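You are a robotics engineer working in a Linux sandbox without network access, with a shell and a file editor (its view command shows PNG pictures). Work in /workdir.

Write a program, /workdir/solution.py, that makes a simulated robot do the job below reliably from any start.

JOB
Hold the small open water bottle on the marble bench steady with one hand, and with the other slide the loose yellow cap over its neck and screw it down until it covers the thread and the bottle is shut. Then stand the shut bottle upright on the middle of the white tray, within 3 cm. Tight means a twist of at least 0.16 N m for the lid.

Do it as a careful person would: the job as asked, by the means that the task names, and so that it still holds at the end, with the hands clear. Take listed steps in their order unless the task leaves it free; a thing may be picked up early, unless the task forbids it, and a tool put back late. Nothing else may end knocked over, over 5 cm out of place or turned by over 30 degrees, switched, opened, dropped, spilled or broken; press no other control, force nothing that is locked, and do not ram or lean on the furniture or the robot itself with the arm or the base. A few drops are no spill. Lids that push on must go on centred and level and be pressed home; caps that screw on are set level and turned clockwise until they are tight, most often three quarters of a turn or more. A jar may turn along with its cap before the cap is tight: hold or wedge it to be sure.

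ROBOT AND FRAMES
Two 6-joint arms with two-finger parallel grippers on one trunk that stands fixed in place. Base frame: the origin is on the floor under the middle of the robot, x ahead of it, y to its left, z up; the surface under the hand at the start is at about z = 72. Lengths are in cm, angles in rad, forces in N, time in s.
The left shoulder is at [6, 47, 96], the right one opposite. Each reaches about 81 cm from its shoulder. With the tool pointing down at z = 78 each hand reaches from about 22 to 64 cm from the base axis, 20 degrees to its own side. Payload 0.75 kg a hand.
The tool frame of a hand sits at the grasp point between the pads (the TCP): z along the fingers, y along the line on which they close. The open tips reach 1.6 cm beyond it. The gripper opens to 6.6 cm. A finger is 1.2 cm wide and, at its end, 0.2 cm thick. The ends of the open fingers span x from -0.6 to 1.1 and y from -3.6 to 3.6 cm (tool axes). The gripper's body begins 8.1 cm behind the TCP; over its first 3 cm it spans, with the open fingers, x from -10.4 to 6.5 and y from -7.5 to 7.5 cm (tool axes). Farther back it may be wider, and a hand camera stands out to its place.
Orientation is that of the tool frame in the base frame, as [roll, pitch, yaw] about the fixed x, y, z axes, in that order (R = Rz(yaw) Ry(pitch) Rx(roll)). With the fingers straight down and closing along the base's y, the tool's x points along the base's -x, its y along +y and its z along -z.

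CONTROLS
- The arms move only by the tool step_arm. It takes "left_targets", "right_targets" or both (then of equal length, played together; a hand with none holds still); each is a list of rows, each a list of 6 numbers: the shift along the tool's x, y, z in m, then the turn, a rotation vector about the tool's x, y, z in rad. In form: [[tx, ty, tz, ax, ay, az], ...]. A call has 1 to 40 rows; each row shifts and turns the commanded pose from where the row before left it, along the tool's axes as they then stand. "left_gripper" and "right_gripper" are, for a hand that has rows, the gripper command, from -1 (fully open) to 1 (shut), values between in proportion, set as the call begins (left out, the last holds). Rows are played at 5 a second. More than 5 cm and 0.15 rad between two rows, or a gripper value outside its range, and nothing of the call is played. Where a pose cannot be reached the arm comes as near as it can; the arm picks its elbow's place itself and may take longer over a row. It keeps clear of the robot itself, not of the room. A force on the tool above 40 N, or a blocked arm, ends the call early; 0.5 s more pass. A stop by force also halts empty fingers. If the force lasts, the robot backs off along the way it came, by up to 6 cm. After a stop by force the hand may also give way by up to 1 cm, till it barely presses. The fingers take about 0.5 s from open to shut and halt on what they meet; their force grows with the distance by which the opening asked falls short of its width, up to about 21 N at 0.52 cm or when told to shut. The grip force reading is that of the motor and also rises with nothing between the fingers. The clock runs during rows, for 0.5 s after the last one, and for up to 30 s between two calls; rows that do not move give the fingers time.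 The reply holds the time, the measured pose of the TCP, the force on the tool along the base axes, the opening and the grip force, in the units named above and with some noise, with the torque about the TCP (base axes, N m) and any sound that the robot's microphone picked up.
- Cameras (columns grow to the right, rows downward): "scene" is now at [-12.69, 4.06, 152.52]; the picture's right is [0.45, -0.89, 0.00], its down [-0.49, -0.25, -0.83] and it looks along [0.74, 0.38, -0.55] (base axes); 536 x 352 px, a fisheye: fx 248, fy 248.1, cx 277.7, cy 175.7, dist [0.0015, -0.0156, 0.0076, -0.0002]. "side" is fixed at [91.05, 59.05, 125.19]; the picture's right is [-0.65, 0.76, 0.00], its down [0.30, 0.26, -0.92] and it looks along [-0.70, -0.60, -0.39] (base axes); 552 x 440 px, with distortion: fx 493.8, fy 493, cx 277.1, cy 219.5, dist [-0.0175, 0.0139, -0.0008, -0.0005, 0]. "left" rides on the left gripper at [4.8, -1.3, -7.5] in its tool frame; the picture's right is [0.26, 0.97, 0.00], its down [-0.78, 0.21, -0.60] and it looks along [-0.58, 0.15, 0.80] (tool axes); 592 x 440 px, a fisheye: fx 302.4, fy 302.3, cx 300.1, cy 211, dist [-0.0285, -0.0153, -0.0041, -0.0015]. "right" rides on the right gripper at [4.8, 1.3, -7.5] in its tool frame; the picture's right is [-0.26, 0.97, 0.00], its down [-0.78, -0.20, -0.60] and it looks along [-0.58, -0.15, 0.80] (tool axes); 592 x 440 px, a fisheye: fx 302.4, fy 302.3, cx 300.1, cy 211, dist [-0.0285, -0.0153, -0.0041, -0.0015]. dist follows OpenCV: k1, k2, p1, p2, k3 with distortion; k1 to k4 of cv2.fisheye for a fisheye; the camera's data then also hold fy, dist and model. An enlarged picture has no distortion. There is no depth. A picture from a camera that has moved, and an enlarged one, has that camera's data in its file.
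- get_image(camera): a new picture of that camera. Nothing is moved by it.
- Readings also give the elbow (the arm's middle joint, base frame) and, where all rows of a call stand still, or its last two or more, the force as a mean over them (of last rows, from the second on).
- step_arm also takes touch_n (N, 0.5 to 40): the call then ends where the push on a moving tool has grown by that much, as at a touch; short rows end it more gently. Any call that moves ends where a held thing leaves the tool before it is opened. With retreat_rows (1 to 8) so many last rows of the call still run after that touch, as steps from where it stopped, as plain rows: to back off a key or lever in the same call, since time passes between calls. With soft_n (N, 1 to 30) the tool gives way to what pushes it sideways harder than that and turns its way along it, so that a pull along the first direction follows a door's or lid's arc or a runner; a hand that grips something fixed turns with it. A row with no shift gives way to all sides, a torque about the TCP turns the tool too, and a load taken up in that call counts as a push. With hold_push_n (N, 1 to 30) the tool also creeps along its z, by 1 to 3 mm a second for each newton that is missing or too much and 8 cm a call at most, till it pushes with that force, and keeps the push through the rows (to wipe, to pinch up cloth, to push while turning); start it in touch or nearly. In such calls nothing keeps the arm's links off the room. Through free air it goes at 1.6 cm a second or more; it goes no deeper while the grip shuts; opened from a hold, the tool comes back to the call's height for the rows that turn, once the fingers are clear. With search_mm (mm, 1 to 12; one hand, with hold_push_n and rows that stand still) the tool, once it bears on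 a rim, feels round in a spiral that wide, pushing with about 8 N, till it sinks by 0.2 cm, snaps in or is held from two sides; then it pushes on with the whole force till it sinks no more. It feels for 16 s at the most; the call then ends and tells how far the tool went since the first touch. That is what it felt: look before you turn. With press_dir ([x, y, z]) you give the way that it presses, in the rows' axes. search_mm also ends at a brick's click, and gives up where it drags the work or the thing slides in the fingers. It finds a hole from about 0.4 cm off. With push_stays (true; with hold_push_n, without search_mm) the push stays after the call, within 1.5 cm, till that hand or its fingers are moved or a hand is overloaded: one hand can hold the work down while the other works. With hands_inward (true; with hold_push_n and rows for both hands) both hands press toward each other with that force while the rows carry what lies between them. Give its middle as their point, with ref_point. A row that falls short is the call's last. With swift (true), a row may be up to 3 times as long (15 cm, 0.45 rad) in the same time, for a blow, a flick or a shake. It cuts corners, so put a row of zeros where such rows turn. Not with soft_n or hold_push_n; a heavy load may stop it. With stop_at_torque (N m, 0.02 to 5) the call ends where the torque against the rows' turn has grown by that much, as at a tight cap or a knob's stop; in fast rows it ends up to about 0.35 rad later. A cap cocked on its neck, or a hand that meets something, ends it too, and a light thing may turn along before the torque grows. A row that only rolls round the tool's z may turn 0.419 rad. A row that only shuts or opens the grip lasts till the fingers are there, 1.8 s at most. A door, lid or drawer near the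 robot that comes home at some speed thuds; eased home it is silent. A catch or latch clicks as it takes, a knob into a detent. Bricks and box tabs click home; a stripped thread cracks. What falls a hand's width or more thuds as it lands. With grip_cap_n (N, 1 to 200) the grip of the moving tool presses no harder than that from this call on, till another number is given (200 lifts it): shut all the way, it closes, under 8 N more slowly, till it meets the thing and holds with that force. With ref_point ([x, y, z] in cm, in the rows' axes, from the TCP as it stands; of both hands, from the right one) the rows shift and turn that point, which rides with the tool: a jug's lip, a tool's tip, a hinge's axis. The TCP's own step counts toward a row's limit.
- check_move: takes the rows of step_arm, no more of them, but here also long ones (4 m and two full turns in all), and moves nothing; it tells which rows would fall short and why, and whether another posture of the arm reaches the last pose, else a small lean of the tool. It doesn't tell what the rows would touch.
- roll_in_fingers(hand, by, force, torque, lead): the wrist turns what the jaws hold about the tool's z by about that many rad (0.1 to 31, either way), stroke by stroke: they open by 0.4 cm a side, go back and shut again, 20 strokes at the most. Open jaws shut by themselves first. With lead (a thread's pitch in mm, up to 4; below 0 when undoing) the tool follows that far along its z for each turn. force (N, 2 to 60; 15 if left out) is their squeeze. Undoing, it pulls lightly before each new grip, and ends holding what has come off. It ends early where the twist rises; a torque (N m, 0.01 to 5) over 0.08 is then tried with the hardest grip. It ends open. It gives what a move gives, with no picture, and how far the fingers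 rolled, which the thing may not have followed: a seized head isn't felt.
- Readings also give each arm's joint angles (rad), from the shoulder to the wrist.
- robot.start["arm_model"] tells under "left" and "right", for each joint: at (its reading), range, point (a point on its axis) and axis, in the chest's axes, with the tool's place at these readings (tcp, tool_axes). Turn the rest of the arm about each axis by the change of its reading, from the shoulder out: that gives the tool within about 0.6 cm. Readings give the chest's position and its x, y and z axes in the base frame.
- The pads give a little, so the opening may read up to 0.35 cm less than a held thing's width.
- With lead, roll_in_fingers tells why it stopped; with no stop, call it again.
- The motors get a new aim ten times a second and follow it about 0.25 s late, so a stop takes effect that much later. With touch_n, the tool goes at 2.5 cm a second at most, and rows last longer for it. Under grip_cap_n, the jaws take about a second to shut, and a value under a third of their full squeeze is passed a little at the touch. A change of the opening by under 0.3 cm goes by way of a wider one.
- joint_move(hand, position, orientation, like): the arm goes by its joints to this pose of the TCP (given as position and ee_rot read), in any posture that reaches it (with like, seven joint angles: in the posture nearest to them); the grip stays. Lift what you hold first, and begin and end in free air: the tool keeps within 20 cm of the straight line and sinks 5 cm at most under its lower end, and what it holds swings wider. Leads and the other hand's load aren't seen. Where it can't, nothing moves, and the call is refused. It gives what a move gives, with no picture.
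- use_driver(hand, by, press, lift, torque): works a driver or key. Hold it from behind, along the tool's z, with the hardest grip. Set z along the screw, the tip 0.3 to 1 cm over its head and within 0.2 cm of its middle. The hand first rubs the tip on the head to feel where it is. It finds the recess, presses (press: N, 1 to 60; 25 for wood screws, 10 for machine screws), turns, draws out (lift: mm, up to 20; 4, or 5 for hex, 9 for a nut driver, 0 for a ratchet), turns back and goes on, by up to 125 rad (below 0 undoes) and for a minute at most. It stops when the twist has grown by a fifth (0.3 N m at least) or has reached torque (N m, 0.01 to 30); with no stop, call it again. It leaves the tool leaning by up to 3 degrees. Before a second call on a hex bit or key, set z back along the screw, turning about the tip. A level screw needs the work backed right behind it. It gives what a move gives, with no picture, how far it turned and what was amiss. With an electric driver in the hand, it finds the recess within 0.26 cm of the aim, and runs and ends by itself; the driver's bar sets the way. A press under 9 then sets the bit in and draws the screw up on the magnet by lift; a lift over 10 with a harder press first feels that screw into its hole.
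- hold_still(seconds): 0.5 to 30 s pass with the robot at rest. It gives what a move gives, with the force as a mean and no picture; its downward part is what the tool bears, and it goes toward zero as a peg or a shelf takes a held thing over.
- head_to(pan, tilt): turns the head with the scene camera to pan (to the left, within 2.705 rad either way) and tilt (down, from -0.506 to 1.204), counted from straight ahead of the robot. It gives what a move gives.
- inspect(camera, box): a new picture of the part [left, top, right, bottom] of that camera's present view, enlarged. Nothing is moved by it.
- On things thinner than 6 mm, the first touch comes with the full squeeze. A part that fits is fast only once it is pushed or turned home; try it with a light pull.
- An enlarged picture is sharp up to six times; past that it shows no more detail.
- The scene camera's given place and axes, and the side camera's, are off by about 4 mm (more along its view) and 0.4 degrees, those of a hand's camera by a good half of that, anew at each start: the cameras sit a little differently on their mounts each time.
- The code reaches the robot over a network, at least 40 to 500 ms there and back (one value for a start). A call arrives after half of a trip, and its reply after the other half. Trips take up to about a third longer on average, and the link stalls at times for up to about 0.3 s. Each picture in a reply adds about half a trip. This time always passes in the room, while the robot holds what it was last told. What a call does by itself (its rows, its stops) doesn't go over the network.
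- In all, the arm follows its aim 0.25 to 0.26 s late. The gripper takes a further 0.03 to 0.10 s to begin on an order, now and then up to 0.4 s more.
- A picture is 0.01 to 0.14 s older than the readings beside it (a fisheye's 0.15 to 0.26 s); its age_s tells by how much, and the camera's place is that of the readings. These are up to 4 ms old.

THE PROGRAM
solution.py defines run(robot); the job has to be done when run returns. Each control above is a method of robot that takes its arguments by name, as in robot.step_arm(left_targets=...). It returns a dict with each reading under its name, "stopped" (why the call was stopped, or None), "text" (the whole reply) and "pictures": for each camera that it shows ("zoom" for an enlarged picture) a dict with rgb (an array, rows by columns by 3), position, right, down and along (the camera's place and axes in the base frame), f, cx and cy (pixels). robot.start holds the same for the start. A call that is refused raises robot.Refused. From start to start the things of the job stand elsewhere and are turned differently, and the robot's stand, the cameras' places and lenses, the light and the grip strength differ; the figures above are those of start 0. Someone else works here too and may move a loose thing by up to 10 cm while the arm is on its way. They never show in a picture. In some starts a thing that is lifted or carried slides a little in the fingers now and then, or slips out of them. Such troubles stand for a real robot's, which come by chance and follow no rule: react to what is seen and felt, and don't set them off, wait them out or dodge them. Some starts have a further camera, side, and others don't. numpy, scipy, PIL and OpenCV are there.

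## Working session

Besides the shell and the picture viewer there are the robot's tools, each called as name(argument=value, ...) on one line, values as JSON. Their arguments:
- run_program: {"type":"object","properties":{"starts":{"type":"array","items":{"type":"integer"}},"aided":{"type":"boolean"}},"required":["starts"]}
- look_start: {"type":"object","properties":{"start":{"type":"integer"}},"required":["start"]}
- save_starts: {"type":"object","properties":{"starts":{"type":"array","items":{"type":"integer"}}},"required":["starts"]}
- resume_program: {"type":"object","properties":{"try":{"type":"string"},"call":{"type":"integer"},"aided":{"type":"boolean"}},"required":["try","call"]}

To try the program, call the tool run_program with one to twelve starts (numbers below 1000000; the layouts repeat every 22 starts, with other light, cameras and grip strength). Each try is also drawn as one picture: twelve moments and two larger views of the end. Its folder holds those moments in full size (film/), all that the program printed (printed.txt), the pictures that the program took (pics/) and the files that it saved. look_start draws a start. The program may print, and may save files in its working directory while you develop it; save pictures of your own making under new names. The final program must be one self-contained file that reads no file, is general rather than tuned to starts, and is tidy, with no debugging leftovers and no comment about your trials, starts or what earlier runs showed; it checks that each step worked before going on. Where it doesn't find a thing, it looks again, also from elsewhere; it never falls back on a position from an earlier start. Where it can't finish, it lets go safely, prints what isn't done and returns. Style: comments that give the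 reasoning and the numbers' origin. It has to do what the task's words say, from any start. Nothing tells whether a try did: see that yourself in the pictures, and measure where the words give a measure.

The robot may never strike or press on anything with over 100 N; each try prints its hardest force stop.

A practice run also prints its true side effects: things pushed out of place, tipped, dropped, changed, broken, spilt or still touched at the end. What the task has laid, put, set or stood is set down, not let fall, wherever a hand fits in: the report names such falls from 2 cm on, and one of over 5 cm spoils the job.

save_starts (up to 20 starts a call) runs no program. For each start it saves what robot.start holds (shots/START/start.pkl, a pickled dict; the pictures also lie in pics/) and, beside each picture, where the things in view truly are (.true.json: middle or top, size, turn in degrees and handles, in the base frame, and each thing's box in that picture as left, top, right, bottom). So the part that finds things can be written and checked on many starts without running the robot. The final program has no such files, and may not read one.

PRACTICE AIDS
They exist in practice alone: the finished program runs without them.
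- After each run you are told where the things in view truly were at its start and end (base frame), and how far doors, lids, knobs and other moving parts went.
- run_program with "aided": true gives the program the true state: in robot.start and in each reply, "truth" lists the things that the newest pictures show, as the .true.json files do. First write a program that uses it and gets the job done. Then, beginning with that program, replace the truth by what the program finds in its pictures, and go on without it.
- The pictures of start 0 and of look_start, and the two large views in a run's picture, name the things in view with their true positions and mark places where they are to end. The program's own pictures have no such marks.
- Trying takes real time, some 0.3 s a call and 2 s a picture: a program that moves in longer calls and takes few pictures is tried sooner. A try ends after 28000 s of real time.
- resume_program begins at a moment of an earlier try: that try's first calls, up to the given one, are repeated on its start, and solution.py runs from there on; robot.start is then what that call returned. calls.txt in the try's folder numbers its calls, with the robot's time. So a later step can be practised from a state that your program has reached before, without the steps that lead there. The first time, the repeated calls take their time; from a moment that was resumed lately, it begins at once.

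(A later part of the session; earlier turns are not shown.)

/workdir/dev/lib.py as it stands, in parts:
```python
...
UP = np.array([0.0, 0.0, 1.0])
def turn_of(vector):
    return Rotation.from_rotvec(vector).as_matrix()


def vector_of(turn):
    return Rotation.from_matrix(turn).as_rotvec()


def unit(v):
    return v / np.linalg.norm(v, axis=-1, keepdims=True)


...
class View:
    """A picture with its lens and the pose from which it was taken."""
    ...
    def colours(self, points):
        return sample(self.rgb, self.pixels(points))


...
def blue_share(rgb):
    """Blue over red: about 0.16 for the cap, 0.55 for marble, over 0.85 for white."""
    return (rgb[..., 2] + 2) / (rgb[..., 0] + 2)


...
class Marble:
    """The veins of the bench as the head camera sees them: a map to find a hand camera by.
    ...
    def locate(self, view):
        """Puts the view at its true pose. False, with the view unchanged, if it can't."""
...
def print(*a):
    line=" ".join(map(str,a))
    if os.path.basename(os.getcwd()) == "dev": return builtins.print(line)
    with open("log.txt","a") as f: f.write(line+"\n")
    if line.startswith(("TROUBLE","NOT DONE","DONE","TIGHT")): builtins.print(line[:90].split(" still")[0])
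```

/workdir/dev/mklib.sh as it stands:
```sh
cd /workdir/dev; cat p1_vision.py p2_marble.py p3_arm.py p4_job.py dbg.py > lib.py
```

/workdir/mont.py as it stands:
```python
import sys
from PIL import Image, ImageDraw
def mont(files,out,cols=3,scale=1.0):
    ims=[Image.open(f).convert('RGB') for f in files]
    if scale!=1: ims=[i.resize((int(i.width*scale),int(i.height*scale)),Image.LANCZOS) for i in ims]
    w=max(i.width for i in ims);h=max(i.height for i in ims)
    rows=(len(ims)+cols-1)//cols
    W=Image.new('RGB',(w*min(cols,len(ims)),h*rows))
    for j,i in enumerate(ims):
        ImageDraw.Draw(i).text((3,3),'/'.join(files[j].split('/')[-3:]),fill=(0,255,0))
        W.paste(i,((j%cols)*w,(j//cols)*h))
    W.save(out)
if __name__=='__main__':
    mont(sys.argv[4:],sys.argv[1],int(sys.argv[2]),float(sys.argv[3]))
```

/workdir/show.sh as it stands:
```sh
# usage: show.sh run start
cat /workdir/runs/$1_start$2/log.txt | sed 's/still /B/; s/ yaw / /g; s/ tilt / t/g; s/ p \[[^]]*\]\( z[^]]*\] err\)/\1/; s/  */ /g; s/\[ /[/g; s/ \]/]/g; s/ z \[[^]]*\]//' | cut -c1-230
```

```bash
cd /workdir; for s in 1 2 3 7; do echo == $s; sh show.sh 025 $s | grep -E "look left|neck|lift|carried|lower|released|under|tray now|TROUBLE|swing" | cut -c1-170; done; ls runs/025_start1/pics | grep png | tr '\n' ' '
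```

```text
== 1
[25.6] neck right err [-0.03 -0.08 -0.23] F [11.5 10.9 0.] T [0.13 0.01 -0.05] w 2.53 19.5 B[52.4, -7.6, 82.7] -152.0 t0; lid [39.0, -20.0, 72.6] -90.0 t0;
[27.4] lift right err [-0.15 -0.16 -1.13] F [2.1 1.5 -9.5] T [0.28 -0.22 -0.02] w 2.53 20.5 B[52.2, -7.8, 82.7] -152.0 t0; lid [39.0, -20.0, 72.6] -90.0 t0;
[29.0] lift right err [0.01 -0.14 -0.11] F [1.9 2.1 -13.8] T [0.28 -0.23 -0.03] w 2.53 20.1 B[52.5, -7.7, 83.7] -152.0 t0; lid [39.0, -20.0, 72.6] -90.0 t0;
[34.3] carried right err [0.07 -0.06 0.62] F [7. 12.1 -8.8] T [0.12 0.01 -0.02] w 2.53 19.8 B[32.9, -5.4, 84.5] -135.0 t2; lid [39.0, -20.0, 72.6] -90.0 t0;
[36.7] lower right err [-0.03 0.07 0.62] F [1.4 0.9 3.6] T [-0.38 0.26 0.02] w 2.53 20.2 B[33.1, -5.2, 83.3] -136.0 t3; lid [39.0, -20.0, 72.6] -90.0 t0;
[38.2] lower right err [0.12 0.15 0.11] F [-8.1 -11.3 2.] T [-0.2 -0.07 0.03] w 2.53 19.5 B[33.1, -5.2, 82.7] -135.0 t2; lid [39.0, -20.0, 72.6] -90.0 t0;
[39.6] lower right err [0.12 0.17 0.1] F [-1.7 -3.5 9.] T [-0.15 0.08 -0.03] w 2.53 20.2 B[33.1, -5.2, 82.7] -135.0 t2; lid [39.0, -20.0, 72.6] -90.0 t0;
[42.3] released right err [0.09 0.16 0.09] F [-1.6 0.1 -0.9] T [0.25 -0.19 0.03] w 6.53 0.0 B[33.4, -4.9, 82.6] -135.0 t0; lid [39.0, -20.0, 72.6] -90.0 t0;
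 swing left asked [0.94 -0.07 2.38 -0.43 -0.69 0.31] got [0.93 -0.07 0. 2.38 -0.43 -0.68 0.31] place [28.51 7.52 104.] [28.68 7.58 103.87]
 look left True (303, 341) shift [-0.35 0.4 -0.34] twist [1.79 -2.41 -1.32]
 neck score 0.159 [-0.45 0.23 -0.23]
 neck score 0.204 [0.08 -0.01 0.01]
 neck score 0.227 [0.01 0.06 -0.17]
 neck score 0.209 [-0.03 0.06 -0.09]
 neck score 0.198 [0.11 -0.37 0.07]
[155.6] under cap left err [0.04 0.03 -0.02] F [0.7 1.3 -4.1] T [-0.42 -0.19 -0.06] w 2.53 19.6 B[33.3, -5.3, 82.7] -135.0 t0; lid [33.3, -5.4, 93.0] -16.0 t0;
[158.1] lift left err [-0.01 0.04 -1.18] F [5.6 -11.4 -17.1] T [-0.49 -0.18 0.02] w 2.5 19.9 B[33.1, -4.7, 84.5] -136.0 t4; lid [33.3, -5.4, 94.8] -17.0 t4;
[159.7] lift left err [-0.02 0.03 -0.13] F [6. -10.1 -15.3] T [-0.15 -0.14 -0.04] w 2.5 19.7 B[33.2, -4.8, 85.6] -136.0 t3; lid [33.3, -5.3, 95.9] -17.0 t3;
[167.7] carried left err [-0.09 0.19 0.77] F [10.5 -7.9 -17.4] T [-0.07 -0.1 0.04] w 2.4 19.9 B[45.8, 25.7, 86.5] -95.0 t7; lid [46.8, 25.0, 96.8] 25.0 t7;
tray now (array([46. , 25.5, 73.9]), np.float64(1.5707963267948966)) cap [-0.49 -0.41 1.3]
[172.0] lower left err [0.02 0.2 0.3] F [-7.8 5.2 7.] T [0.29 0.47 -0.05] w 2.42 19.8 B[45.9, 25.8, 83.2] -95.0 t6; lid [46.8, 25.2, 93.5] 25.0 t6;
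[173.5] lower left err [0.23 0.01 0.28] F [-9.2 6.5 10.9] T [0.33 0.45 -0.06] w 2.45 19.3 B[46.1, 25.7, 83.2] -94.0 t7; lid [47.1, 25.0, 93.5] 25.0 t7;
[175.4] released left err [0.24 -0.08 0.05] F [-5.7 4.5 6.3] T [-0.08 -0.18 -0.04] w 6.59 0.0 B[45.0, 26.5, 83.0] -94.0 t0; lid [45.0, 26.5, 93.4] 25.0 t0;
 swing left asked [0.25 -0.58 1.97 0.04 1.79 0.28] got [0.25 -0.56 0. 1.98 0.04 1.78 0.28] place [22.56 41.97 109.93] [22.68 41.93 109.2]
 swing left asked [0.48 -0.64 2.82 0.06 -0.49 -0.] got [0.48 -0.63 0. 2.81 0.06 -0.47 0.] place [33.94 32.97 103.93] [34.1 32.92 103.4]
 look left True (314, 377) shift [-0.66 0.31 -0.24] twist [2.96 -0.51 -1.62]
 neck score 0.203 [-0.62 -0.44 0.06]
 neck score 0.236 [-0.23 0.19 -0.23]
 neck score 0.262 [-0.04 0.08 -0.12]
 neck score 0.25 [0. 0. 0.]
[206.8] under cap left err [-0.08 -0.06 -0.01] F [6.4 -3. -5.] T [0. -0.02 -0.08] w 2.58 20.2 B[45.0, 26.4, 83.1] -94.0 t0; lid [44.9, 26.4, 93.4] 25.0 t0;
[209.0] lift left err [0. 0. -0.66] F [9.6 -5. -14.1] T [-0.22 -0.42 -0.09] w 2.5 20.4 B[44.5, 26.6, 85.1] -95.0 t3; lid [44.9, 26.3, 95.4] 25.0 t3;
[210.6] lift left err [-0.01 0.07 0.] F [9.3 -4.2 -18.5] T [0.02 -0.03 -0.06] w 2.5 19.3 B[44.6, 26.7, 85.7] -94.0 t3; lid [44.9, 26.4, 96.1] 25.0 t3;
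[212.2] carried left err [-0.2 0. -0.08] F [-11. 6.9 2.9] T [-0.23 -0.44 0.] w 2.5 19.5 B[45.6, 25.1, 85.6] -96.0 t3; lid [45.9, 24.8, 96.0] 24.0 t3;
tray now (array([46. , 25.5, 73.9]), np.float64(1.5707963267948966)) cap [-0.69 -0.47 1.3]
[214.7] carried left err [-0.03 -0.08 -0.11] F [-11.5 5.1 2.7] T [-0.06 -0.13 0.11] w 2.5 20.1 B[46.4, 25.4, 85.6] -96.0 t2; lid [46.7, 25.2, 96.0] 23.0 t2;
tray now (array([46. , 25.5, 73.9]), np.float64(1.5707963267948966)) cap [-0. 0.04 1.3]
[218.3] lower left err [0.18 -0.1 0.18] F [-8. 5.3 11.8] T [0.33 0.47 -0.09] w 2.46 20.1 B[46.5, 25.4, 83.1] -97.0 t3; lid [46.9, 25.1, 93.5] 23.0 t3;
[219.6] lower left err [0.17 -0.1 0.16] F [-1.9 0.7 11.] T [0.11 0.02 0.08] w 2.46 20.1 B[46.5, 25.4, 83.1] -97.0 t3; lid [46.9, 25.0, 93.5] 22.0 t3;
[221.7] released left err [0.1 -0.09 -0.54] F [2.7 -1.1 2.2] T [-0.14 -0.38 -0.06] w 6.56 0.1 B[46.0, 25.7, 83.0] -97.0 t0; lid [46.0, 25.7, 93.4] 22.0 t0;
 swing left asked [0.24 -0.61 1.98 0.05 1.76 0.28] got [0.24 -0.59 0. 2. 0.05 1.76 0.27] place [22.46 41.95 109.95] [22.59 41.91 109.22]
== 2
[23.3] neck right err [-0.09 -0.05 -0.13] F [16.3 12.1 -0.3] T [-0.08 0.08 -0.02] w 2.58 27.0 B[54.1, -11.2, 82.7] 97.0 t0; lid [39.0, -20.0, 72.6] -90.0 t0;
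[24.9] lift right err [-0.21 -0.16 -1.04] F [1.4 0.2 -10.8] T [0.29 -0.29 0.01] w 2.58 26.6 B[53.8, -11.4, 82.8] 97.0 t0; lid [39.0, -20.0, 72.6] -90.0 t0;
[26.3] lift right err [-0.03 -0.05 -0.19] F [2.2 2.7 -11.9] T [-0.28 0.19 0.01] w 2.58 27.5 B[54.1, -11.1, 83.7] 97.0 t1; lid [39.0, -20.0, 72.6] -90.0 t0;
[31.7] carried right err [-0.01 -0.16 0.56] F [10.2 16.3 -5.9] T [-0.42 0.18 -0.02] w 2.58 27.1 B[32.9, -5.3, 84.4] 117.0 t1; lid [39.0, -20.0, 72.6] -90.0 t0;
[33.9] lower right err [-0.13 0. 0.49] F [1.4 0.2 3.8] T [-0.41 0.27 -0.04] w 2.58 27.2 B[33.0, -5.2, 83.1] 117.0 t2; lid [39.0, -20.0, 72.6] -90.0 t0;
[35.3] lower right err [0.05 0.15 0.06] F [-6.9 -10. 1.7] T [0.2 -0.12 0.03] w 2.58 27.0 B[33.1, -5.2, 82.7] 117.0 t1; lid [39.0, -20.0, 72.6] -90.0 t0;
[36.5] lower right err [0.15 0.19 0.06] F [-6.8 -8.7 3.3] T [0.39 -0.27 0.] w 2.58 27.1 B[33.1, -5.2, 82.7] 117.0 t1; lid [39.0, -20.0, 72.6] -90.0 t0;
[39.2] released right err [0.12 0.2 0.04] F [-0.9 0.1 -1.] T [0.33 -0.21 0.04] w 6.58 0.1 B[33.2, -5.0, 82.6] 117.0 t0; lid [39.0, -20.0, 72.6] -90.0 t0;
 swing left asked [0.95 -0.06 2.37 -0.42 -0.68 0.3] got [0.94 -0.05 0. 2.37 -0.41 -0.67 0.3] place [28.5 7.01 104.] [28.74 7.09 103.82]
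 look left True (292, 339) shift [2.07 1.47 0.42] twist [-2.72 3.91 7.16]
 neck score 0.171 [-1.24 0.15 -0.04]
 neck score 0.197 [-0.04 -0.15 0.]
 neck score 0.236 [-0.07 0.07 -0.22]
 neck score 0.216 [-0.11 0.07 -0.11]
 neck score 0.233 [0.34 -0.19 0.15]
[142.4] under cap left err [0.06 0.03 0.07] F [2.6 -0.8 4.6] T [0.18 -0.05 -0.12] w 2.63 27.4 B[33.4, -5.1, 82.7] 116.0 t0; lid [33.3, -5.2, 93.0] -16.0 t0;
[144.6] lift left err [-0.21 0.06 -1.2] F [6.6 -13.6 -17.4] T [-0.39 -0.04 0.03] w 2.63 26.9 B[32.9, -5.0, 84.7] 115.0 t1; lid [33.1, -5.2, 95.1] -17.0 t1;
[146.2] lift left err [-0.03 0.05 -0.23] F [1.4 -1.1 -14.6] T [0.08 0. -0.1] w 2.6 26.5 B[33.2, -5.1, 85.7] 116.0 t0; lid [33.2, -5.1, 96.0] -17.0 t0;
[152.6] carried left err [0.08 -0.01 0.71] F [8. -6.1 -17.8] T [0.36 0.22 0.18] w 2.6 27.2 B[37.1, 22.2, 86.5] 129.0 t4; lid [36.4, 22.2, 96.8] -3.0 t4;
tray now (array([37. , 21.5, 73.9]), np.float64(0.9948376736367679)) cap [-1.02 0.54 1.3]
[154.5] carried left err [0.05 0.07 0.77] F [-8.8 5.2 2.2] T [-0.31 -0.17 -0.01] w 2.6 26.7 B[38.0, 21.7, 86.6] 129.0 t3; lid [37.4, 21.8, 96.9] -3.0 t3;
tray now (array([37. , 21.5, 73.9]), np.float64(0.9948376736367679)) cap [0.03 0.02 1.3]
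[158.2] lower left err [0.34 -0.16 0.32] F [-5. 3.6 14.9] T [0.23 0.46 -0.1] w 2.6 27.1 B[38.3, 21.7, 83.1] 129.0 t3; lid [37.8, 21.6, 93.5] -3.0 t3;
[159.7] lower left err [0.4 -0.2 0.32] F [1.1 -1.5 16.5] T [0.02 0.45 0.07] w 2.6 26.7 B[38.3, 21.7, 83.1] 130.0 t3; lid [37.8, 21.6, 93.5] -3.0 t3;
[161.5] released left err [0.15 -0.06 -0.79] F [3. -2.4 5.7] T [-0.15 -0.02 0.03] w 6.61 0.0 B[38.8, 21.8, 83.0] 130.0 t0; lid [38.8, 21.8, 93.4] -3.0 t0;
 swing left asked [0.57 -0.69 2.05 -0.08 1.75 0.43] got [0.57 -0.68 0. 2.06 -0.08 1.74 0.43] place [19.8 39.93 109.36] [19.88 39.95 108.75]
 swing left asked [0.1 -0.61 2.86 -1.16 -0.97 0.72] got [0.1 -0.61 0. 2.85 -1.16 -0.96 0.72] place [28.45 29.56 103.36] [28.5 29.62 103.29]
 look left True (324, 446) shift [1.7 1.97 0.42] twist [-3.23 1.52 7.6]
 neck score 0.169 [-1.12 -0.57 0.53]
 neck score 0.233 [-0.11 -0.07 -0.34]
 neck score 0.251 [-0.07 -0.04 -0.11]
 neck score 0.252 [-0.07 0. -0.07]
[189.1] under cap left err [0.02 -0.01 0.09] F [6. -1.8 -3.3] T [0.12 0.06 -0.12] w 2.63 26.9 B[38.7, 21.8, 83.1] 130.0 t0; lid [38.7, 21.7, 93.4] -3.0 t0;
[191.1] lift left err [-0.24 -0.03 -0.45] F [7.7 -5.5 -20.2] T [-0.34 -0.21 0.06] w 2.63 27.0 B[38.3, 21.6, 85.5] 129.0 t1; lid [38.4, 21.7, 95.8] -3.0 t1;
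[192.3] lift left err [-0.11 -0.01 -0.12] F [-2. -0.1 -18.3] T [-0.25 -0.17 0.09] w 2.63 26.8 B[38.4, 21.6, 85.8] 129.0 t1; lid [38.6, 21.7, 96.2] -3.0 t1;
[193.9] carried left err [-0.11 0.13 0.2] F [7.1 -6.4 -14.] T [0.36 0.17 0.2] w 2.63 26.9 B[36.5, 21.0, 86.3] 121.0 t1; lid [36.4, 21.2, 96.6] -11.0 t1;
tray now (array([37. , 21.5, 73.9]), np.float64(0.9948376736367679)) cap [-0.54 -0.52 1.3]
[197.2] lower left err [0.07 -0.05 -0.06] F [-6.6 5.5 10.9] T [0.4 0.35 -0.02] w 2.63 27.1 B[36.5, 21.1, 83.1] 121.0 t0; lid [36.5, 21.1, 93.4] -11.0 t0;
[198.4] lower left err [0.07 -0.02 -0.07] F [5.8 -1.3 6.4] T [0.13 0.25 -0.2] w 2.63 26.8 B[36.5, 21.2, 83.0] 121.0 t0; lid [36.5, 21.2, 93.4] -11.0 t0;
[200.2] released left err [0. 0.1 -0.44] F [1.5 -3.3 5.4] T [-0.31 -0.09 0.08] w 6.61 0.1 B[36.5, 21.2, 83.0] 121.0 t0; lid [36.5, 21.2, 93.4] -11.0 t0;
 swing left asked [0.57 -0.67 2.03 -0.06 1.79 0.42] got [0.56 -0.66 0. 2.04 -0.07 1.78 0.42] place [19.47 39.87 109.59] [19.63 39.93 109.02]
== 3
 swing left asked [0.97 -0.05 2.37 -0.34 -0.67 0.25] got [0.96 -0.06 0. 2.37 -0.34 -0.66 0.25] place [28.71 6.96 104.] [28.88 7.06 103.96]
 look left False (7, 13) shift [0. 0. 0.] twist [0. 0. 0.]
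 look left False (8, 13) shift [0. 0. 0.] twist [0. 0. 0.]
TROUBLE: the left hand cannot tell where it is B[33.4, -5.2, 82.6] 165.0 t0; lid [39.0, -20.0, 72.6] -90.0 t0;
TROUBLE: the left hand cannot reach [22. 42. 110.] B[33.4, -5.2, 82.6] 165.0 t0; lid [39.0, -20.0, 72.6] -90.0 t0;
TROUBLE: the left hand cannot reach [22. 42. 110.] B[33.4, -5.2, 82.6] 165.0 t0; lid [39.0, -20.0, 72.6] -90.0 t0;
TROUBLE: the left hand cannot reach [22. 42. 110.] B[33.4, -5.2, 82.6] 165.0 t0; lid [39.0, -20.0, 72.6] -90.0 t0;
TROUBLE: the left hand cannot reach [22. 42. 110.] B[33.4, -5.2, 82.6] 165.0 t0; lid [39.0, -20.0, 72.6] -90.0 t0;
== 7
 swing left asked [1. 0.16 2.09 -0. -0.57 -0.] got [1. 0.16 0. 2.08 0. -0.56 0.] place [35.18 1.59 104.] [35.34 1.69 103.78]
 look left True (203, 254) shift [1.15 0.45 0.49] twist [-2.77 2.32 2.33]
 neck score 0.134 [-0.15 0.15 0.]
 neck score 0.172 [-0.1 0.02 -0.1]
 neck score 0.198 [-0.03 -0.01 -0.1]
 neck score 0.166 [-0.14 0.1 -0.24]
 neck score 0.194 [-0.07 -0.45 0.23]
[123.6] under cap left err [0.12 0.1 0.03] F [-6. 9.4 3.9] T [0.09 0.07 0.08] w 2.52 26.8 B[41.2, -9.5, 82.7] -123.0 t0; lid [41.3, -9.5, 93.0] 8.0 t0;
[126.2] lift left err [-0.07 0.13 -1.73] F [8.3 -11.7 -16.1] T [-0.32 -0.24 -0.06] w 2.52 27.2 B[41.0, -9.3, 84.2] -123.0 t1; lid [41.2, -9.4, 94.5] 8.0 t1;
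[128.1] lift left err [0.03 -0.08 0.04] F [-0.3 -0.2 -15.8] T [-0.37 -0.16 0.07] w 2.52 27.4 B[41.3, -9.6, 85.9] -123.0 t1; lid [41.3, -9.5, 96.3] 8.0 t1;
[134.7] carried left err [0.09 0.01 1.05] F [10.1 -9. -16.6] T [0.33 0.39 0.12] w 2.52 27.4 B[45.0, 16.0, 86.8] -103.0 t3; lid [44.6, 16.4, 97.2] 28.0 t3;
tray now (array([45.5, 16.5, 73.9]), np.float64(0.8901179185171081)) cap [-0.77 -0.13 1.3]
[139.2] lower left err [0.17 -0.03 0.84] F [-8.8 4.6 6.1] T [0.31 0.4 0.09] w 2.52 27.3 B[45.4, 15.9, 83.8] -103.0 t5; lid [44.7, 16.4, 94.1] 28.0 t5;
[141.0] lower left err [0.12 0.06 0.23] F [2.2 0.9 7.] T [0.13 0.12 -0.14] w 2.52 27.1 B[45.3, 16.0, 83.2] -103.0 t4; lid [44.6, 16.4, 93.5] 29.0 t4;
[142.4] lower left err [0.14 -0.02 0.24] F [-3. 3.2 8.6] T [-0.17 -0.31 0.03] w 2.52 27.0 B[45.3, 15.9, 83.2] -103.0 t4; lid [44.6, 16.3, 93.5] 28.0 t4;
[144.4] released left err [0.03 -0.03 -0.85] F [0.2 0.9 7.] T [0.17 0.22 -0.09] w 6.58 0.0 B[45.9, 15.5, 83.0] -103.0 t0; lid [45.9, 15.5, 93.4] 28.0 t0;
 swing left asked [0.42 -0.66 2.03 -0.06 1.75 0.37] got [0.42 -0.64 0. 2.05 -0.06 1.75 0.37] place [21.12 41.48 109.3] [21.21 41.37 108.63]
 swing left asked [0.66 -0.27 2.63 -0.03 -0.69 -0.04] got [0.65 -0.28 0. 2.63 -0.04 -0.67 -0.04] place [36.44 23.08 103.3] [36.55 23.16 103.28]
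 look left True (294, 401) shift [1.11 0.61 0.34] twist [-2.99 1.18 2.28]
 neck score 0.163 [-0.62 -0.2 0.05]
 neck score 0.211 [-0.14 0.03 -0.1]
 neck score 0.211 [-0.07 0. -0.11]
 neck score 0.2 [-0.03 0. -0.07]
[176.6] under cap left err [-0.06 0.01 0.05] F [5.4 -4.5 -4.9] T [-0.21 -0.22 0.08] w 2.52 27.4 B[45.8, 15.5, 83.1] -103.0 t0; lid [45.9, 15.5, 93.4] 28.0 t0;
[178.9] lift left err [-0.09 0.01 -0.87] F [9.6 -7.6 -19.8] T [-0.21 -0.3 -0.02] w 2.49 27.3 B[45.6, 15.5, 85.0] -103.0 t1; lid [45.8, 15.5, 95.3] 28.0 t1;
[180.7] lift left err [-0.07 -0.01 0.23] F [2.8 -4.6 -18.5] T [-0.25 -0.29 0.06] w 2.49 27.0 B[45.8, 15.4, 86.1] -103.0 t1; lid [45.8, 15.5, 96.5] 28.0 t1;
[182.5] carried left err [-0.14 0.03 0.2] F [11.7 -8.1 -16.2] T [0.26 0.35 -0.11] w 2.49 26.7 B[44.0, 16.2, 86.1] -103.0 t0; lid [44.1, 16.2, 96.4] 28.0 t0;
tray now (array([45.5, 16.5, 73.9]), np.float64(0.9424777960769379)) cap [-0.93 -0.27 1.3]
[186.6] lower left err [-0.01 0.01 0.] F [-7.2 6.9 7.7] T [0.33 0.4 -0.01] w 2.49 27.1 B[44.1, 16.1, 83.1] -103.0 t0; lid [44.0, 16.2, 93.4] 28.0 t0;
[188.0] lower left err [0.15 -0.14 0.01] F [-6.5 5.2 7.3] T [0.11 -0.05 -0.05] w 2.49 26.8 B[44.2, 16.0, 83.1] -104.0 t0; lid [44.2, 16.0, 93.4] 27.0 t0;
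[190.0] released left err [0.2 -0.11 -0.03] F [-5.4 3.1 3.9] T [-0.23 -0.24 0.1] w 6.58 0.0 B[44.1, 16.1, 83.0] -104.0 t0; lid [44.1, 16.1, 93.4] 27.0 t0;
 swing left asked [0.42 -0.65 2.02 -0.06 1.77 0.37] got [0.43 -0.64 0. 2.04 -0.06 1.76 0.37] place [20.96 41.49 109.43] [21.05 41.39 108.76]
000_left.png 000_right.png 000_scene.png 000_side.png 005_scene.png 006_zoom.png 007_zoom.png 008_zoom.png 011_right.png 012_zoom.png 014_right.png 017_right.png 023_right.png 025_right.png 027_right.png 030_right.png 040_scene.png 041_zoom.png 042_zoom.png 043_zoom.png 045_zoom.png 048_left.png 049_zoom.png 052_left.png 053_zoom.png 055_left.png 056_zoom.png 058_left.png 062_left.png 067_zoom.png 071_right.png 073_right.png 076_right.png 088_right.png 089_right.png 090_zoom.png 092_right.png 093_zoom.png 095_right.png 096_zoom.png 099_right.png 100_zoom.png 102_right.png 103_zoom.png 132_left.png 135_left.png 137_left.png 139_left.png 142_left.png 143_zoom.png 144_zoom.png 152_scene.png 153_zoom.png 154_zoom.png 155_zoom.png 157_zoom.png 159_left.png 160_zoom.png 163_left.png 164_zoom.png 166_left.png 167_zoom.png 169_left.png 172_left.png 178_left.png 180_left.png 182_left.png 184_left.png 185_zoom.png 186_zoom.png 189_left.png 190_zoom.png 191_zoom.png 199_scene.png 200_zoom.png 201_zoom.png 202_zoom.png 
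```

```bash
cd /workdir; P=runs/025_start1/pics; python mont.py /tmp/m.png 3 0.8 $P/135_left.png $P/139_left.png $P/142_left.png $P/023_right.png $P/030_right.png $P/143_zoom.png
```

```text
(no output)
```

View /tmp/m.png

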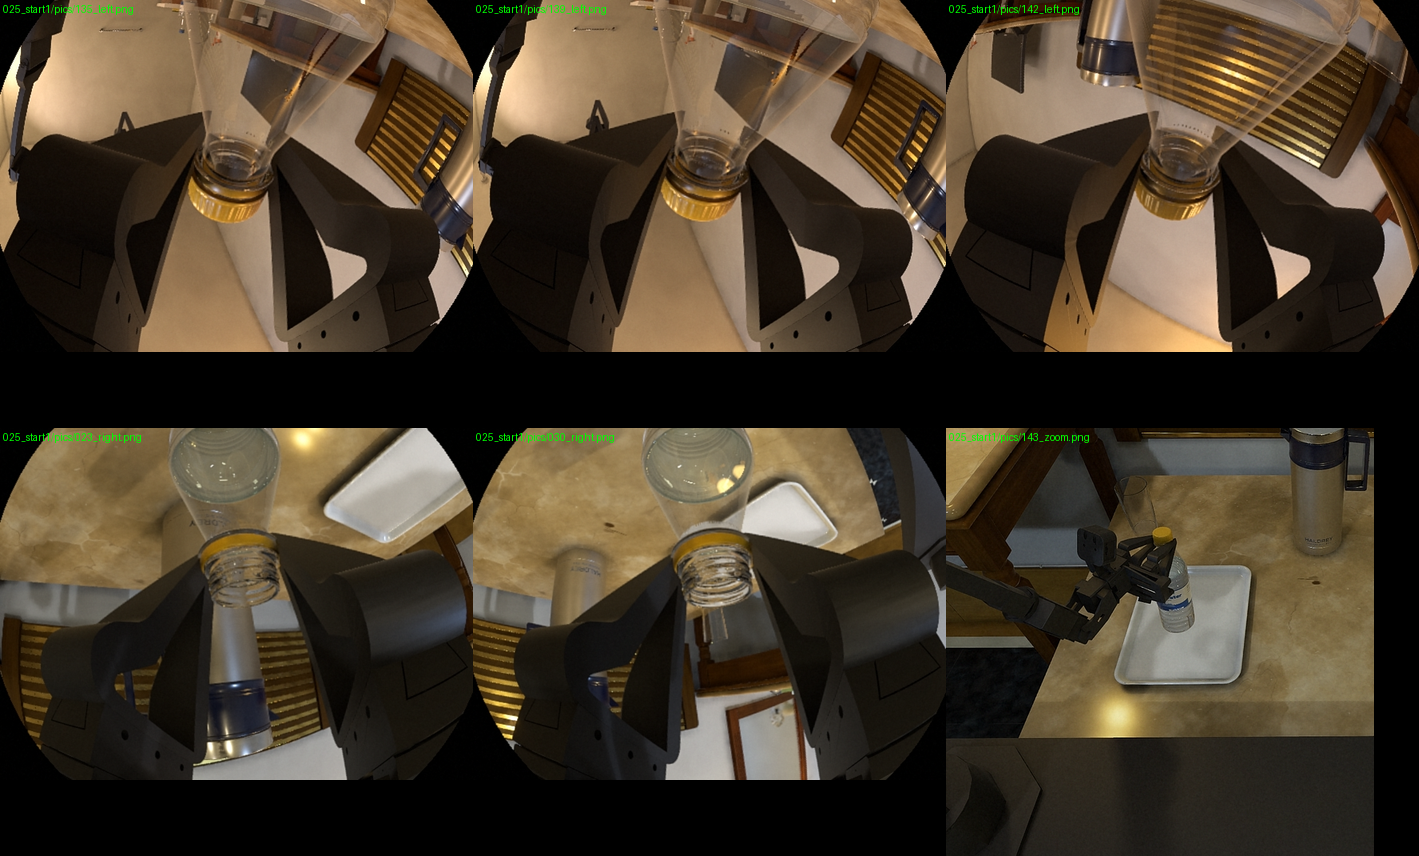

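```bash
cd /workdir; for s in 1 2 7; do echo == $s; grep -E "look left|(under cap|lift|carried|lower|released) left" runs/025_start$s/log.txt | sed 's/ F \[.*\] w / w /; s/still//; s/  */ /g' | cut -c1-220; done
```

```text
== 1
 look left True (303, 341) shift [-0.35 0.4 -0.34] twist [ 1.79 -2.41 -1.32]
[155.6] under cap left p [33.02 -4.72 91.69] z [ 0.35 -0.94 -0. ] err [ 0.04 0.03 -0.02] w 2.53 19.6 [33.3, -5.3, 82.7] yaw -135.0 tilt 0; lid [33.3, -5.4, 93.0] yaw -16.0 tilt 0;
[158.1] lift left p [33.01 -4.68 93.71] z [ 0.35 -0.94 -0.03] err [-0.01 0.04 -1.18] w 2.5 19.9 [33.1, -4.7, 84.5] yaw -136.0 tilt 4; lid [33.3, -5.4, 94.8] yaw -17.0 tilt 4;
[159.7] lift left p [33. -4.69 94.76] z [ 0.35 -0.94 -0.01] err [-0.02 0.03 -0.13] w 2.5 19.7 [33.2, -4.8, 85.6] yaw -136.0 tilt 3; lid [33.3, -5.3, 95.9] yaw -17.0 tilt 3;
[167.7] carried left p [46.41 25.69 95.66] z [ 0.89 -0.46 0.02] err [-0.09 0.19 0.77] w 2.4 19.9 [45.8, 25.7, 86.5] yaw -95.0 tilt 7; lid [46.8, 25.0, 96.8] yaw 25.0 tilt 7;
[172.0] lower left p [45.94 25.49 92.39] z [ 0.89 -0.46 0.04] err [0.02 0.2 0.3 ] w 2.42 19.8 [45.9, 25.8, 83.2] yaw -95.0 tilt 6; lid [46.8, 25.2, 93.5] yaw 25.0 tilt 6;
[173.5] lower left p [46.15 25.3 92.37] z [ 0.89 -0.46 0.04] err [0.23 0.01 0.28] w 2.45 19.3 [46.1, 25.7, 83.2] yaw -94.0 tilt 7; lid [47.1, 25.0, 93.5] yaw 25.0 tilt 7;
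[175.4] released left p [46.16 25.21 92.14] z [ 0.89 -0.46 0.04] err [ 0.24 -0.08 0.05] w 6.59 0.0 [45.0, 26.5, 83.0] yaw -94.0 tilt 0; lid [45.0, 26.5, 93.4] yaw 25.0 tilt 0;
 look left True (314, 377) shift [-0.66 0.31 -0.24] twist [ 2.96 -0.51 -1.62]
[206.8] under cap left p [44.87 27.02 92.09] z [ 0.89 -0.46 -0. ] err [-0.08 -0.06 -0.01] w 2.58 20.2 [45.0, 26.4, 83.1] yaw -94.0 tilt 0; lid [44.9, 26.4, 93.4] yaw 25.0 tilt 0;
[209.0] lift left p [44.87 27.02 94.23] z [ 0.89 -0.46 -0.02] err [ 0. 0. -0.66] w 2.5 20.4 [44.5, 26.6, 85.1] yaw -95.0 tilt 3; lid [44.9, 26.3, 95.4] yaw 25.0 tilt 3;
[210.6] lift left p [44.86 27.09 94.89] z [ 0.89 -0.45 -0.01] err [-0.01 0.07 0. ] w 2.5 19.3 [44.6, 26.7, 85.7] yaw -94.0 tilt 3; lid [44.9, 26.4, 96.1] yaw 25.0 tilt 3;
[212.2] carried left p [45.8 25.5 94.81] z [ 0.88 -0.47 -0. ] err [-0.2 0. -0.08] w 2.5 19.5 [45.6, 25.1, 85.6] yaw -96.0 tilt 3; lid [45.9, 24.8, 96.0] yaw 24.0 tilt 3;
[214.7] carried left p [45.97 25.42 94.78] z [ 0.88 -0.48 -0. ] err [-0.03 -0.08 -0.11] w 2.5 20.1 [46.4, 25.4, 85.6] yaw -96.0 tilt 2; lid [46.7, 25.2, 96.0] yaw 23.0 tilt 2;
[218.3] lower left p [46.15 25.36 92.27] z [ 0.88 -0.48 0.02] err [ 0.18 -0.1 0.18] w 2.46 20.1 [46.5, 25.4, 83.1] yaw -97.0 tilt 3; lid [46.9, 25.1, 93.5] yaw 23.0 tilt 3;
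[219.6] lower left p [46.14 25.36 92.25] z [ 0.88 -0.48 0.02] err [ 0.17 -0.1 0.16] w 2.46 20.1 [46.5, 25.4, 83.1] yaw -97.0 tilt 3; lid [46.9, 25.0, 93.5] yaw 22.0 tilt 3;
[221.7] released left p [46.07 25.37 91.55] z [ 0.88 -0.48 0. ] err [ 0.1 -0.09 -0.54] w 6.56 0.1 [46.0, 25.7, 83.0] yaw -97.0 tilt 0; lid [46.0, 25.7, 93.4] yaw 22.0 tilt 0;
== 2
 look left True (292, 339) shift [2.07 1.47 0.42] twist [-2.72 3.91 7.16]
[142.4] under cap left p [33.13 -5.23 91.76] z [ 0.36 -0.93 0. ] err [0.06 0.03 0.07] w 2.63 27.4 [33.4, -5.1, 82.7] yaw 116.0 tilt 0; lid [33.3, -5.2, 93.0] yaw -16.0 tilt 0;
[144.6] lift left p [32.92 -5.17 93.76] z [ 0.35 -0.94 -0.02] err [-0.21 0.06 -1.2 ] w 2.63 26.9 [32.9, -5.0, 84.7] yaw 115.0 tilt 1; lid [33.1, -5.2, 95.1] yaw -17.0 tilt 1;
[146.2] lift left p [33.1 -5.18 94.73] z [ 0.36 -0.93 -0.01] err [-0.03 0.05 -0.23] w 2.6 26.5 [33.2, -5.1, 85.7] yaw 116.0 tilt 0; lid [33.2, -5.1, 96.0] yaw -17.0 tilt 0;
[152.6] carried left p [37.08 21.49 95.67] z [ 0.55 -0.84 0.01] err [ 0.08 -0.01 0.71] w 2.6 27.2 [37.1, 22.2, 86.5] yaw 129.0 tilt 4; lid [36.4, 22.2, 96.8] yaw -3.0 tilt 4;
[154.5] carried left p [37.05 21.57 95.73] z [ 0.55 -0.83 0.02] err [0.05 0.07 0.77] w 2.6 26.7 [38.0, 21.7, 86.6] yaw 129.0 tilt 3; lid [37.4, 21.8, 96.9] yaw -3.0 tilt 3;
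[158.2] lower left p [37.42 21.42 92.48] z [ 0.55 -0.83 0.05] err [ 0.34 -0.16 0.32] w 2.6 27.1 [38.3, 21.7, 83.1] yaw 129.0 tilt 3; lid [37.8, 21.6, 93.5] yaw -3.0 tilt 3;
[159.7] lower left p [37.48 21.38 92.48] z [ 0.56 -0.83 0.05] err [ 0.4 -0.2 0.32] w 2.6 26.7 [38.3, 21.7, 83.1] yaw 130.0 tilt 3; lid [37.8, 21.6, 93.5] yaw -3.0 tilt 3;
[161.5] released left p [37.23 21.52 91.37] z [ 0.56 -0.83 0.01] err [ 0.15 -0.06 -0.79] w 6.61 0.0 [38.8, 21.8, 83.0] yaw 130.0 tilt 0; lid [38.8, 21.8, 93.4] yaw -3.0 tilt 0;
 look left True (324, 446) shift [1.7 1.97 0.42] twist [-3.23 1.52 7.6 ]
[189.1] under cap left p [39.29 21.9 92.19] z [ 0.66 -0.75 -0. ] err [ 0.02 -0.01 0.09] w 2.63 26.9 [38.7, 21.8, 83.1] yaw 130.0 tilt 0; lid [38.7, 21.7, 93.4] yaw -3.0 tilt 0;
[191.1] lift left p [39.05 21.87 94.54] z [ 0.66 -0.75 -0.01] err [-0.24 -0.03 -0.45] w 2.63 27.0 [38.3, 21.6, 85.5] yaw 129.0 tilt 1; lid [38.4, 21.7, 95.8] yaw -3.0 tilt 1;
[192.3] lift left p [39.18 21.89 94.87] z [ 0.66 -0.75 -0.01] err [-0.11 -0.01 -0.12] w 2.63 26.8 [38.4, 21.6, 85.8] yaw 129.0 tilt 1; lid [38.6, 21.7, 96.2] yaw -3.0 tilt 1;
[193.9] carried left p [36.89 21.63 95.19] z [ 0.55 -0.84 0. ] err [-0.11 0.13 0.2 ] w 2.63 26.9 [36.5, 21.0, 86.3] yaw 121.0 tilt 1; lid [36.4, 21.2, 96.6] yaw -11.0 tilt 1;
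[197.2] lower left p [36.42 21.06 92.13] z [ 0.55 -0.84 0.02] err [ 0.07 -0.05 -0.06] w 2.63 27.1 [36.5, 21.1, 83.1] yaw 121.0 tilt 0; lid [36.5, 21.1, 93.4] yaw -11.0 tilt 0;
[198.4] lower left p [36.42 21.09 92.12] z [ 0.55 -0.84 0.02] err [ 0.07 -0.02 -0.07] w 2.63 26.8 [36.5, 21.2, 83.0] yaw 121.0 tilt 0; lid [36.5, 21.2, 93.4] yaw -11.0 tilt 0;
[200.2] released left p [36.35 21.21 91.75] z [ 0.55 -0.84 0.01] err [ 0. 0.1 -0.44] w 6.61 0.1 [36.5, 21.2, 83.0] yaw 121.0 tilt 0; lid [36.5, 21.2, 93.4] yaw -11.0 tilt 0;
== 7
 look left True (203, 254) shift [1.15 0.45 0.49] twist [-2.77 2.32 2.33]
[123.6] under cap left p [42.63 -9.08 91.71] z [ 0.55 -0.84 -0. ] err [0.12 0.1 0.03] w 2.52 26.8 [41.2, -9.5, 82.7] yaw -123.0 tilt 0; lid [41.3, -9.5, 93.0] yaw 8.0 tilt 0;
[126.2] lift left p [42.56 -8.95 93.18] z [ 0.55 -0.84 -0.03] err [-0.07 0.13 -1.73] w 2.52 27.2 [41.0, -9.3, 84.2] yaw -123.0 tilt 1; lid [41.2, -9.4, 94.5] yaw 8.0 tilt 1;
[128.1] lift left p [42.66 -9.16 94.95] z [ 0.55 -0.84 -0.01] err [ 0.03 -0.08 0.04] w 2.52 27.4 [41.3, -9.6, 85.9] yaw -123.0 tilt 1; lid [41.3, -9.5, 96.3] yaw 8.0 tilt 1;
[134.7] carried left p [46.09 16.51 95.96] z [ 0.8 -0.6 0.02] err [0.09 0.01 1.05] w 2.52 27.4 [45.0, 16.0, 86.8] yaw -103.0 tilt 3; lid [44.6, 16.4, 97.2] yaw 28.0 tilt 3;
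[139.2] lower left p [45.5 16.36 92.95] z [ 0.8 -0.6 0.05] err [ 0.17 -0.03 0.84] w 2.52 27.3 [45.4, 15.9, 83.8] yaw -103.0 tilt 5; lid [44.7, 16.4, 94.1] yaw 28.0 tilt 5;
[141.0] lower left p [45.45 16.45 92.34] z [ 0.8 -0.6 0.05] err [0.12 0.06 0.23] w 2.52 27.1 [45.3, 16.0, 83.2] yaw -103.0 tilt 4; lid [44.6, 16.4, 93.5] yaw 29.0 tilt 4;
[142.4] lower left p [45.47 16.37 92.35] z [ 0.8 -0.6 0.05] err [ 0.14 -0.02 0.24] w 2.52 27.0 [45.3, 15.9, 83.2] yaw -103.0 tilt 4; lid [44.6, 16.3, 93.5] yaw 28.0 tilt 4;
[144.4] released left p [45.36 16.36 91.26] z [ 0.8 -0.6 0.01] err [ 0.03 -0.03 -0.85] w 6.58 0.0 [45.9, 15.5, 83.0] yaw -103.0 tilt 0; lid [45.9, 15.5, 93.4] yaw 28.0 tilt 0;
 look left True (294, 401) shift [1.11 0.61 0.34] twist [-2.99 1.18 2.28]
[176.6] under cap left p [47.68 15.83 92.15] z [ 0.8 -0.6 0. ] err [-0.06 0.01 0.05] w 2.52 27.4 [45.8, 15.5, 83.1] yaw -103.0 tilt 0; lid [45.9, 15.5, 93.4] yaw 28.0 tilt 0;
[178.9] lift left p [47.59 15.84 94.08] z [ 0.8 -0.6 -0.01] err [-0.09 0.01 -0.87] w 2.49 27.3 [45.6, 15.5, 85.0] yaw -103.0 tilt 1; lid [45.8, 15.5, 95.3] yaw 28.0 tilt 1;
[180.7] lift left p [47.61 15.82 95.18] z [ 0.8 -0.6 0. ] err [-0.07 -0.01 0.23] w 2.49 27.0 [45.8, 15.4, 86.1] yaw -103.0 tilt 1; lid [45.8, 15.5, 96.5] yaw 28.0 tilt 1;
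[182.5] carried left p [45.86 16.53 95.15] z [ 0.8 -0.61 0. ] err [-0.14 0.03 0.2 ] w 2.49 26.7 [44.0, 16.2, 86.1] yaw -103.0 tilt 0; lid [44.1, 16.2, 96.4] yaw 28.0 tilt 0;
[186.6] lower left p [44.92 16.27 92.15] z [ 0.8 -0.6 0.01] err [-0.01 0.01 0. ] w 2.49 27.1 [44.1, 16.1, 83.1] yaw -103.0 tilt 0; lid [44.0, 16.2, 93.4] yaw 28.0 tilt 0;
[188.0] lower left p [45.08 16.12 92.16] z [ 0.79 -0.61 0.02] err [ 0.15 -0.14 0.01] w 2.49 26.8 [44.2, 16.0, 83.1] yaw -104.0 tilt 0; lid [44.2, 16.0, 93.4] yaw 27.0 tilt 0;
[190.0] released left p [45.13 16.15 92.12] z [ 0.79 -0.61 0.02] err [ 0.2 -0.11 -0.03] w 6.58 0.0 [44.1, 16.1, 83.0] yaw -104.0 tilt 0; lid [44.1, 16.1, 93.4] yaw 27.0 tilt 0;
```

```bash
cd /workdir; grep -h "look left" runs/02[0-2]_start*/log.txt /dev/null | sort | uniq | awk 'NR%3==0' | cut -c1-120 | head -30; grep "look" runs/022_start3/log.txt | head -3; ls runs/025_start3/pics | grep png; python mont.py /tmp/m.png 2 1 runs/025_start3/pics/01[0-9]_left.png
```

```text
  look left True (232, 274) shift [1.14 0.6  0.18] twist [-2.62  2.35  2.33]
  look left True (245, 324) shift [-0.81 -1.28  0.01] twist [-1.68  0.6  -0.57]
  look left True (252, 316) shift [1.89 0.63 0.64] twist [-2.58  4.13  7.01]
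  look left True (257, 310) shift [1.92 0.71 0.59] twist [-2.55  4.06  7.02]
  look left True (261, 326) shift [-0.26  0.68  1.27] twist [-1.39 -3.48  0.71]
  look left True (263, 322) shift [1.95 0.68 0.6 ] twist [-2.58  4.1   6.98]
  look left True (264, 340) shift [-0.74 -1.25 -0.02] twist [-1.69  0.59 -0.61]
  look left True (266, 337) shift [-0.77 -1.25  0.01] twist [-1.65  0.61 -0.62]
  look left True (271, 324) shift [-0.27  0.66  1.32] twist [-1.2  -3.55  0.67]
  look left True (276, 328) shift [-0.25  0.7   1.27] twist [-1.3  -3.5   0.79]
  look left True (280, 362) shift [1.62 1.05 0.43] twist [-2.63  4.85  6.59]
  look left True (289, 352) shift [1.63 0.47 0.58] twist [-2.94  4.72  6.55]
  look left True (297, 347) shift [1.04 0.52 0.23] twist [-2.56  2.21  2.37]
  look left True (300, 360) shift [1.51 1.   0.43] twist [-2.75  5.09  6.41]
  look left True (305, 372) shift [1.58 1.07 0.48] twist [-2.73  4.72  6.42]
  look left True (311, 348) shift [-0.47  0.47  1.22] twist [-1.46 -2.86 -0.46]
  look left True (316, 361) shift [-0.02 -0.24 -0.35] twist [ 0.16 -0.23  0.37]
  look left True (317, 374) shift [1.56 1.25 0.51] twist [-3.18  4.8   6.62]
  look left True (324, 361) shift [-0.34  0.36  0.82] twist [-1.45 -2.68 -0.78]
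  look left True (343, 370) shift [-0.8  -0.39  1.19] twist [-2.34 -2.3  -1.58]
  look left True (359, 424) shift [-0.98  0.28  0.99] twist [-1.52 -1.39 -1.36]
  look left True (405, 431) shift [-1.35 -0.46  0.8 ] twist [-1.81 -1.02 -2.8 ]
  look left True (311, 368) shift [-0.29  0.38  0.91] twist [-1.51 -2.81 -0.33]
  look left True (316, 363) shift [-0.31  0.33  0.85] twist [-1.5  -2.68 -0.66]
  look left True (324, 361) shift [-0.34  0.36  0.82] twist [-1.45 -2.68 -0.78]
000_left.png
000_right.png
000_scene.png
000_side.png
005_scene.png
006_zoom.png
007_zoom.png
008_zoom.png
010_zoom.png
013_left.png
015_left.png
```

View /tmp/m.png

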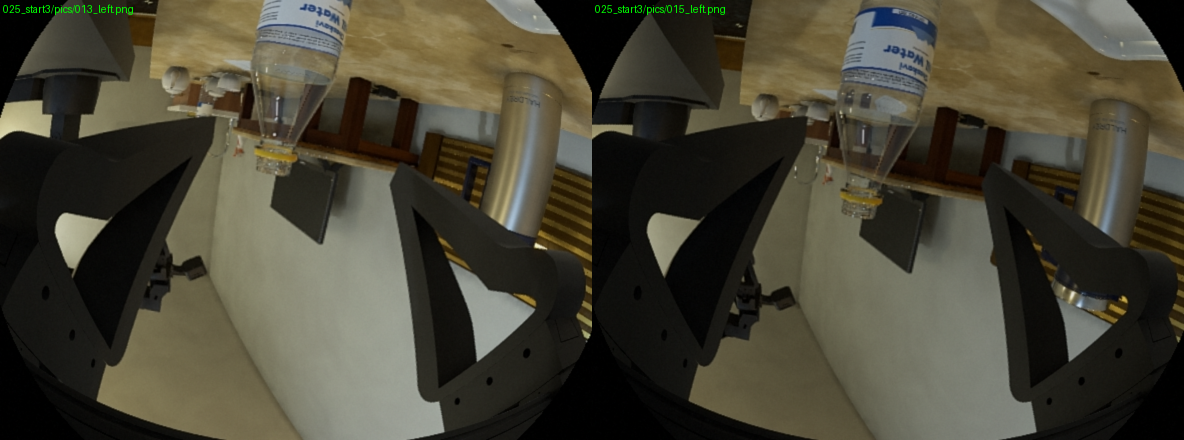

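```bash
cd /workdir/dev; cat ../runs/025_start3/pics/013_left.json; echo; cat > ld.py <<'E'
import json
from PIL import Image
from lib import *
def load(path):
    d=json.load(open(path.replace('.png','.json')))
    d['rgb']=np.array(Image.open(path).convert('RGB'))
    return View(d)
E
cat > t10.py <<'E'
from ld import *
P='../runs/025_start3/pics/'
M=Marble([load(P+'006_zoom.png'),load(P+'007_zoom.png')])
out=[]
for n in ('013','015'):
    v=load(P+n+'_left.png')
    veins,seen=M.veins(v)
    rgb=cv2.GaussianBlur(v.colours(M.grid),(0,0),1.0)+1
    print(seen.mean(), np.percentile(blue_share(rgb)[rgb.sum(2)>150],[5,25,50,75]))
    out+= [np.clip(rgb*1.5,0,255), np.repeat((veins*2000+128)[...,None],3,2)]
    place,axes=v.place,v.axes
    for nod in (0,.05,-.05,.1,-.1):
        v.place,v.axes=place,turn_of(nod*unit(np.cross(UP,axes[:,2])))@axes
        M.last=None
        print(n,nod,M.locate(v),M.last,np.degrees(vector_of(v.axes@axes.T)),v.place-place)
cv2.imwrite('/tmp/m.png',np.vstack([np.hstack(out[:2]),np.hstack([out[2],np.repeat((M.map*2000+128)[...,None],3,2)])])[...,::-1])
E
sh mklib.sh; python t10.py
```

```text
{"position": [24.05, 14.4, 89.34], "right": [0.8504, 0.4718, -0.2329], "down": [0.0976, 0.2935, 0.951], "along": [0.5171, -0.8314, 0.2036], "f": 302.4, "cx": 300.1, "cy": 211.0, "fy": 302.3, "dist": [-0.0285, -0.0153, -0.0041, -0.0015], "model": "fisheye", "age_s": 0.229}
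0.32716945 [0.51 0.57 0.63 0.8 ]
013 0 False (6, 13) [0. 0. 0.] [0. 0. 0.]
013 0.05 False None [ 2.43  1.51 -0.  ] [0. 0. 0.]
013 -0.05 True (269, 327) [-1.26 -3.55  0.86] [-0.18  0.59  0.82]
013 0.1 False None [4.87 3.03 0.  ] [0. 0. 0.]
013 -0.1 True (273, 329) [-1.26 -3.55  0.85] [-0.17  0.6   0.82]
0.33909985 [0.51 0.57 0.62 0.87]
015 0 False (8, 14) [0. 0. 0.] [0. 0. 0.]
015 0.05 False None [2.44 1.5  0.  ] [0. 0. 0.]
015 -0.05 True (292, 343) [-1.42 -3.35  0.53] [-0.19  0.53  0.78]
015 0.1 False None [4.89 2.99 0.  ] [0. 0. 0.]
015 -0.1 True (289, 344) [-1.41 -3.35  0.53] [-0.19  0.52  0.78][ WARN:0@3.379] global loadsave.cpp:1063 imwrite_ Unsupported depth image for selected encoder is fallbacked to CV_8U.
```

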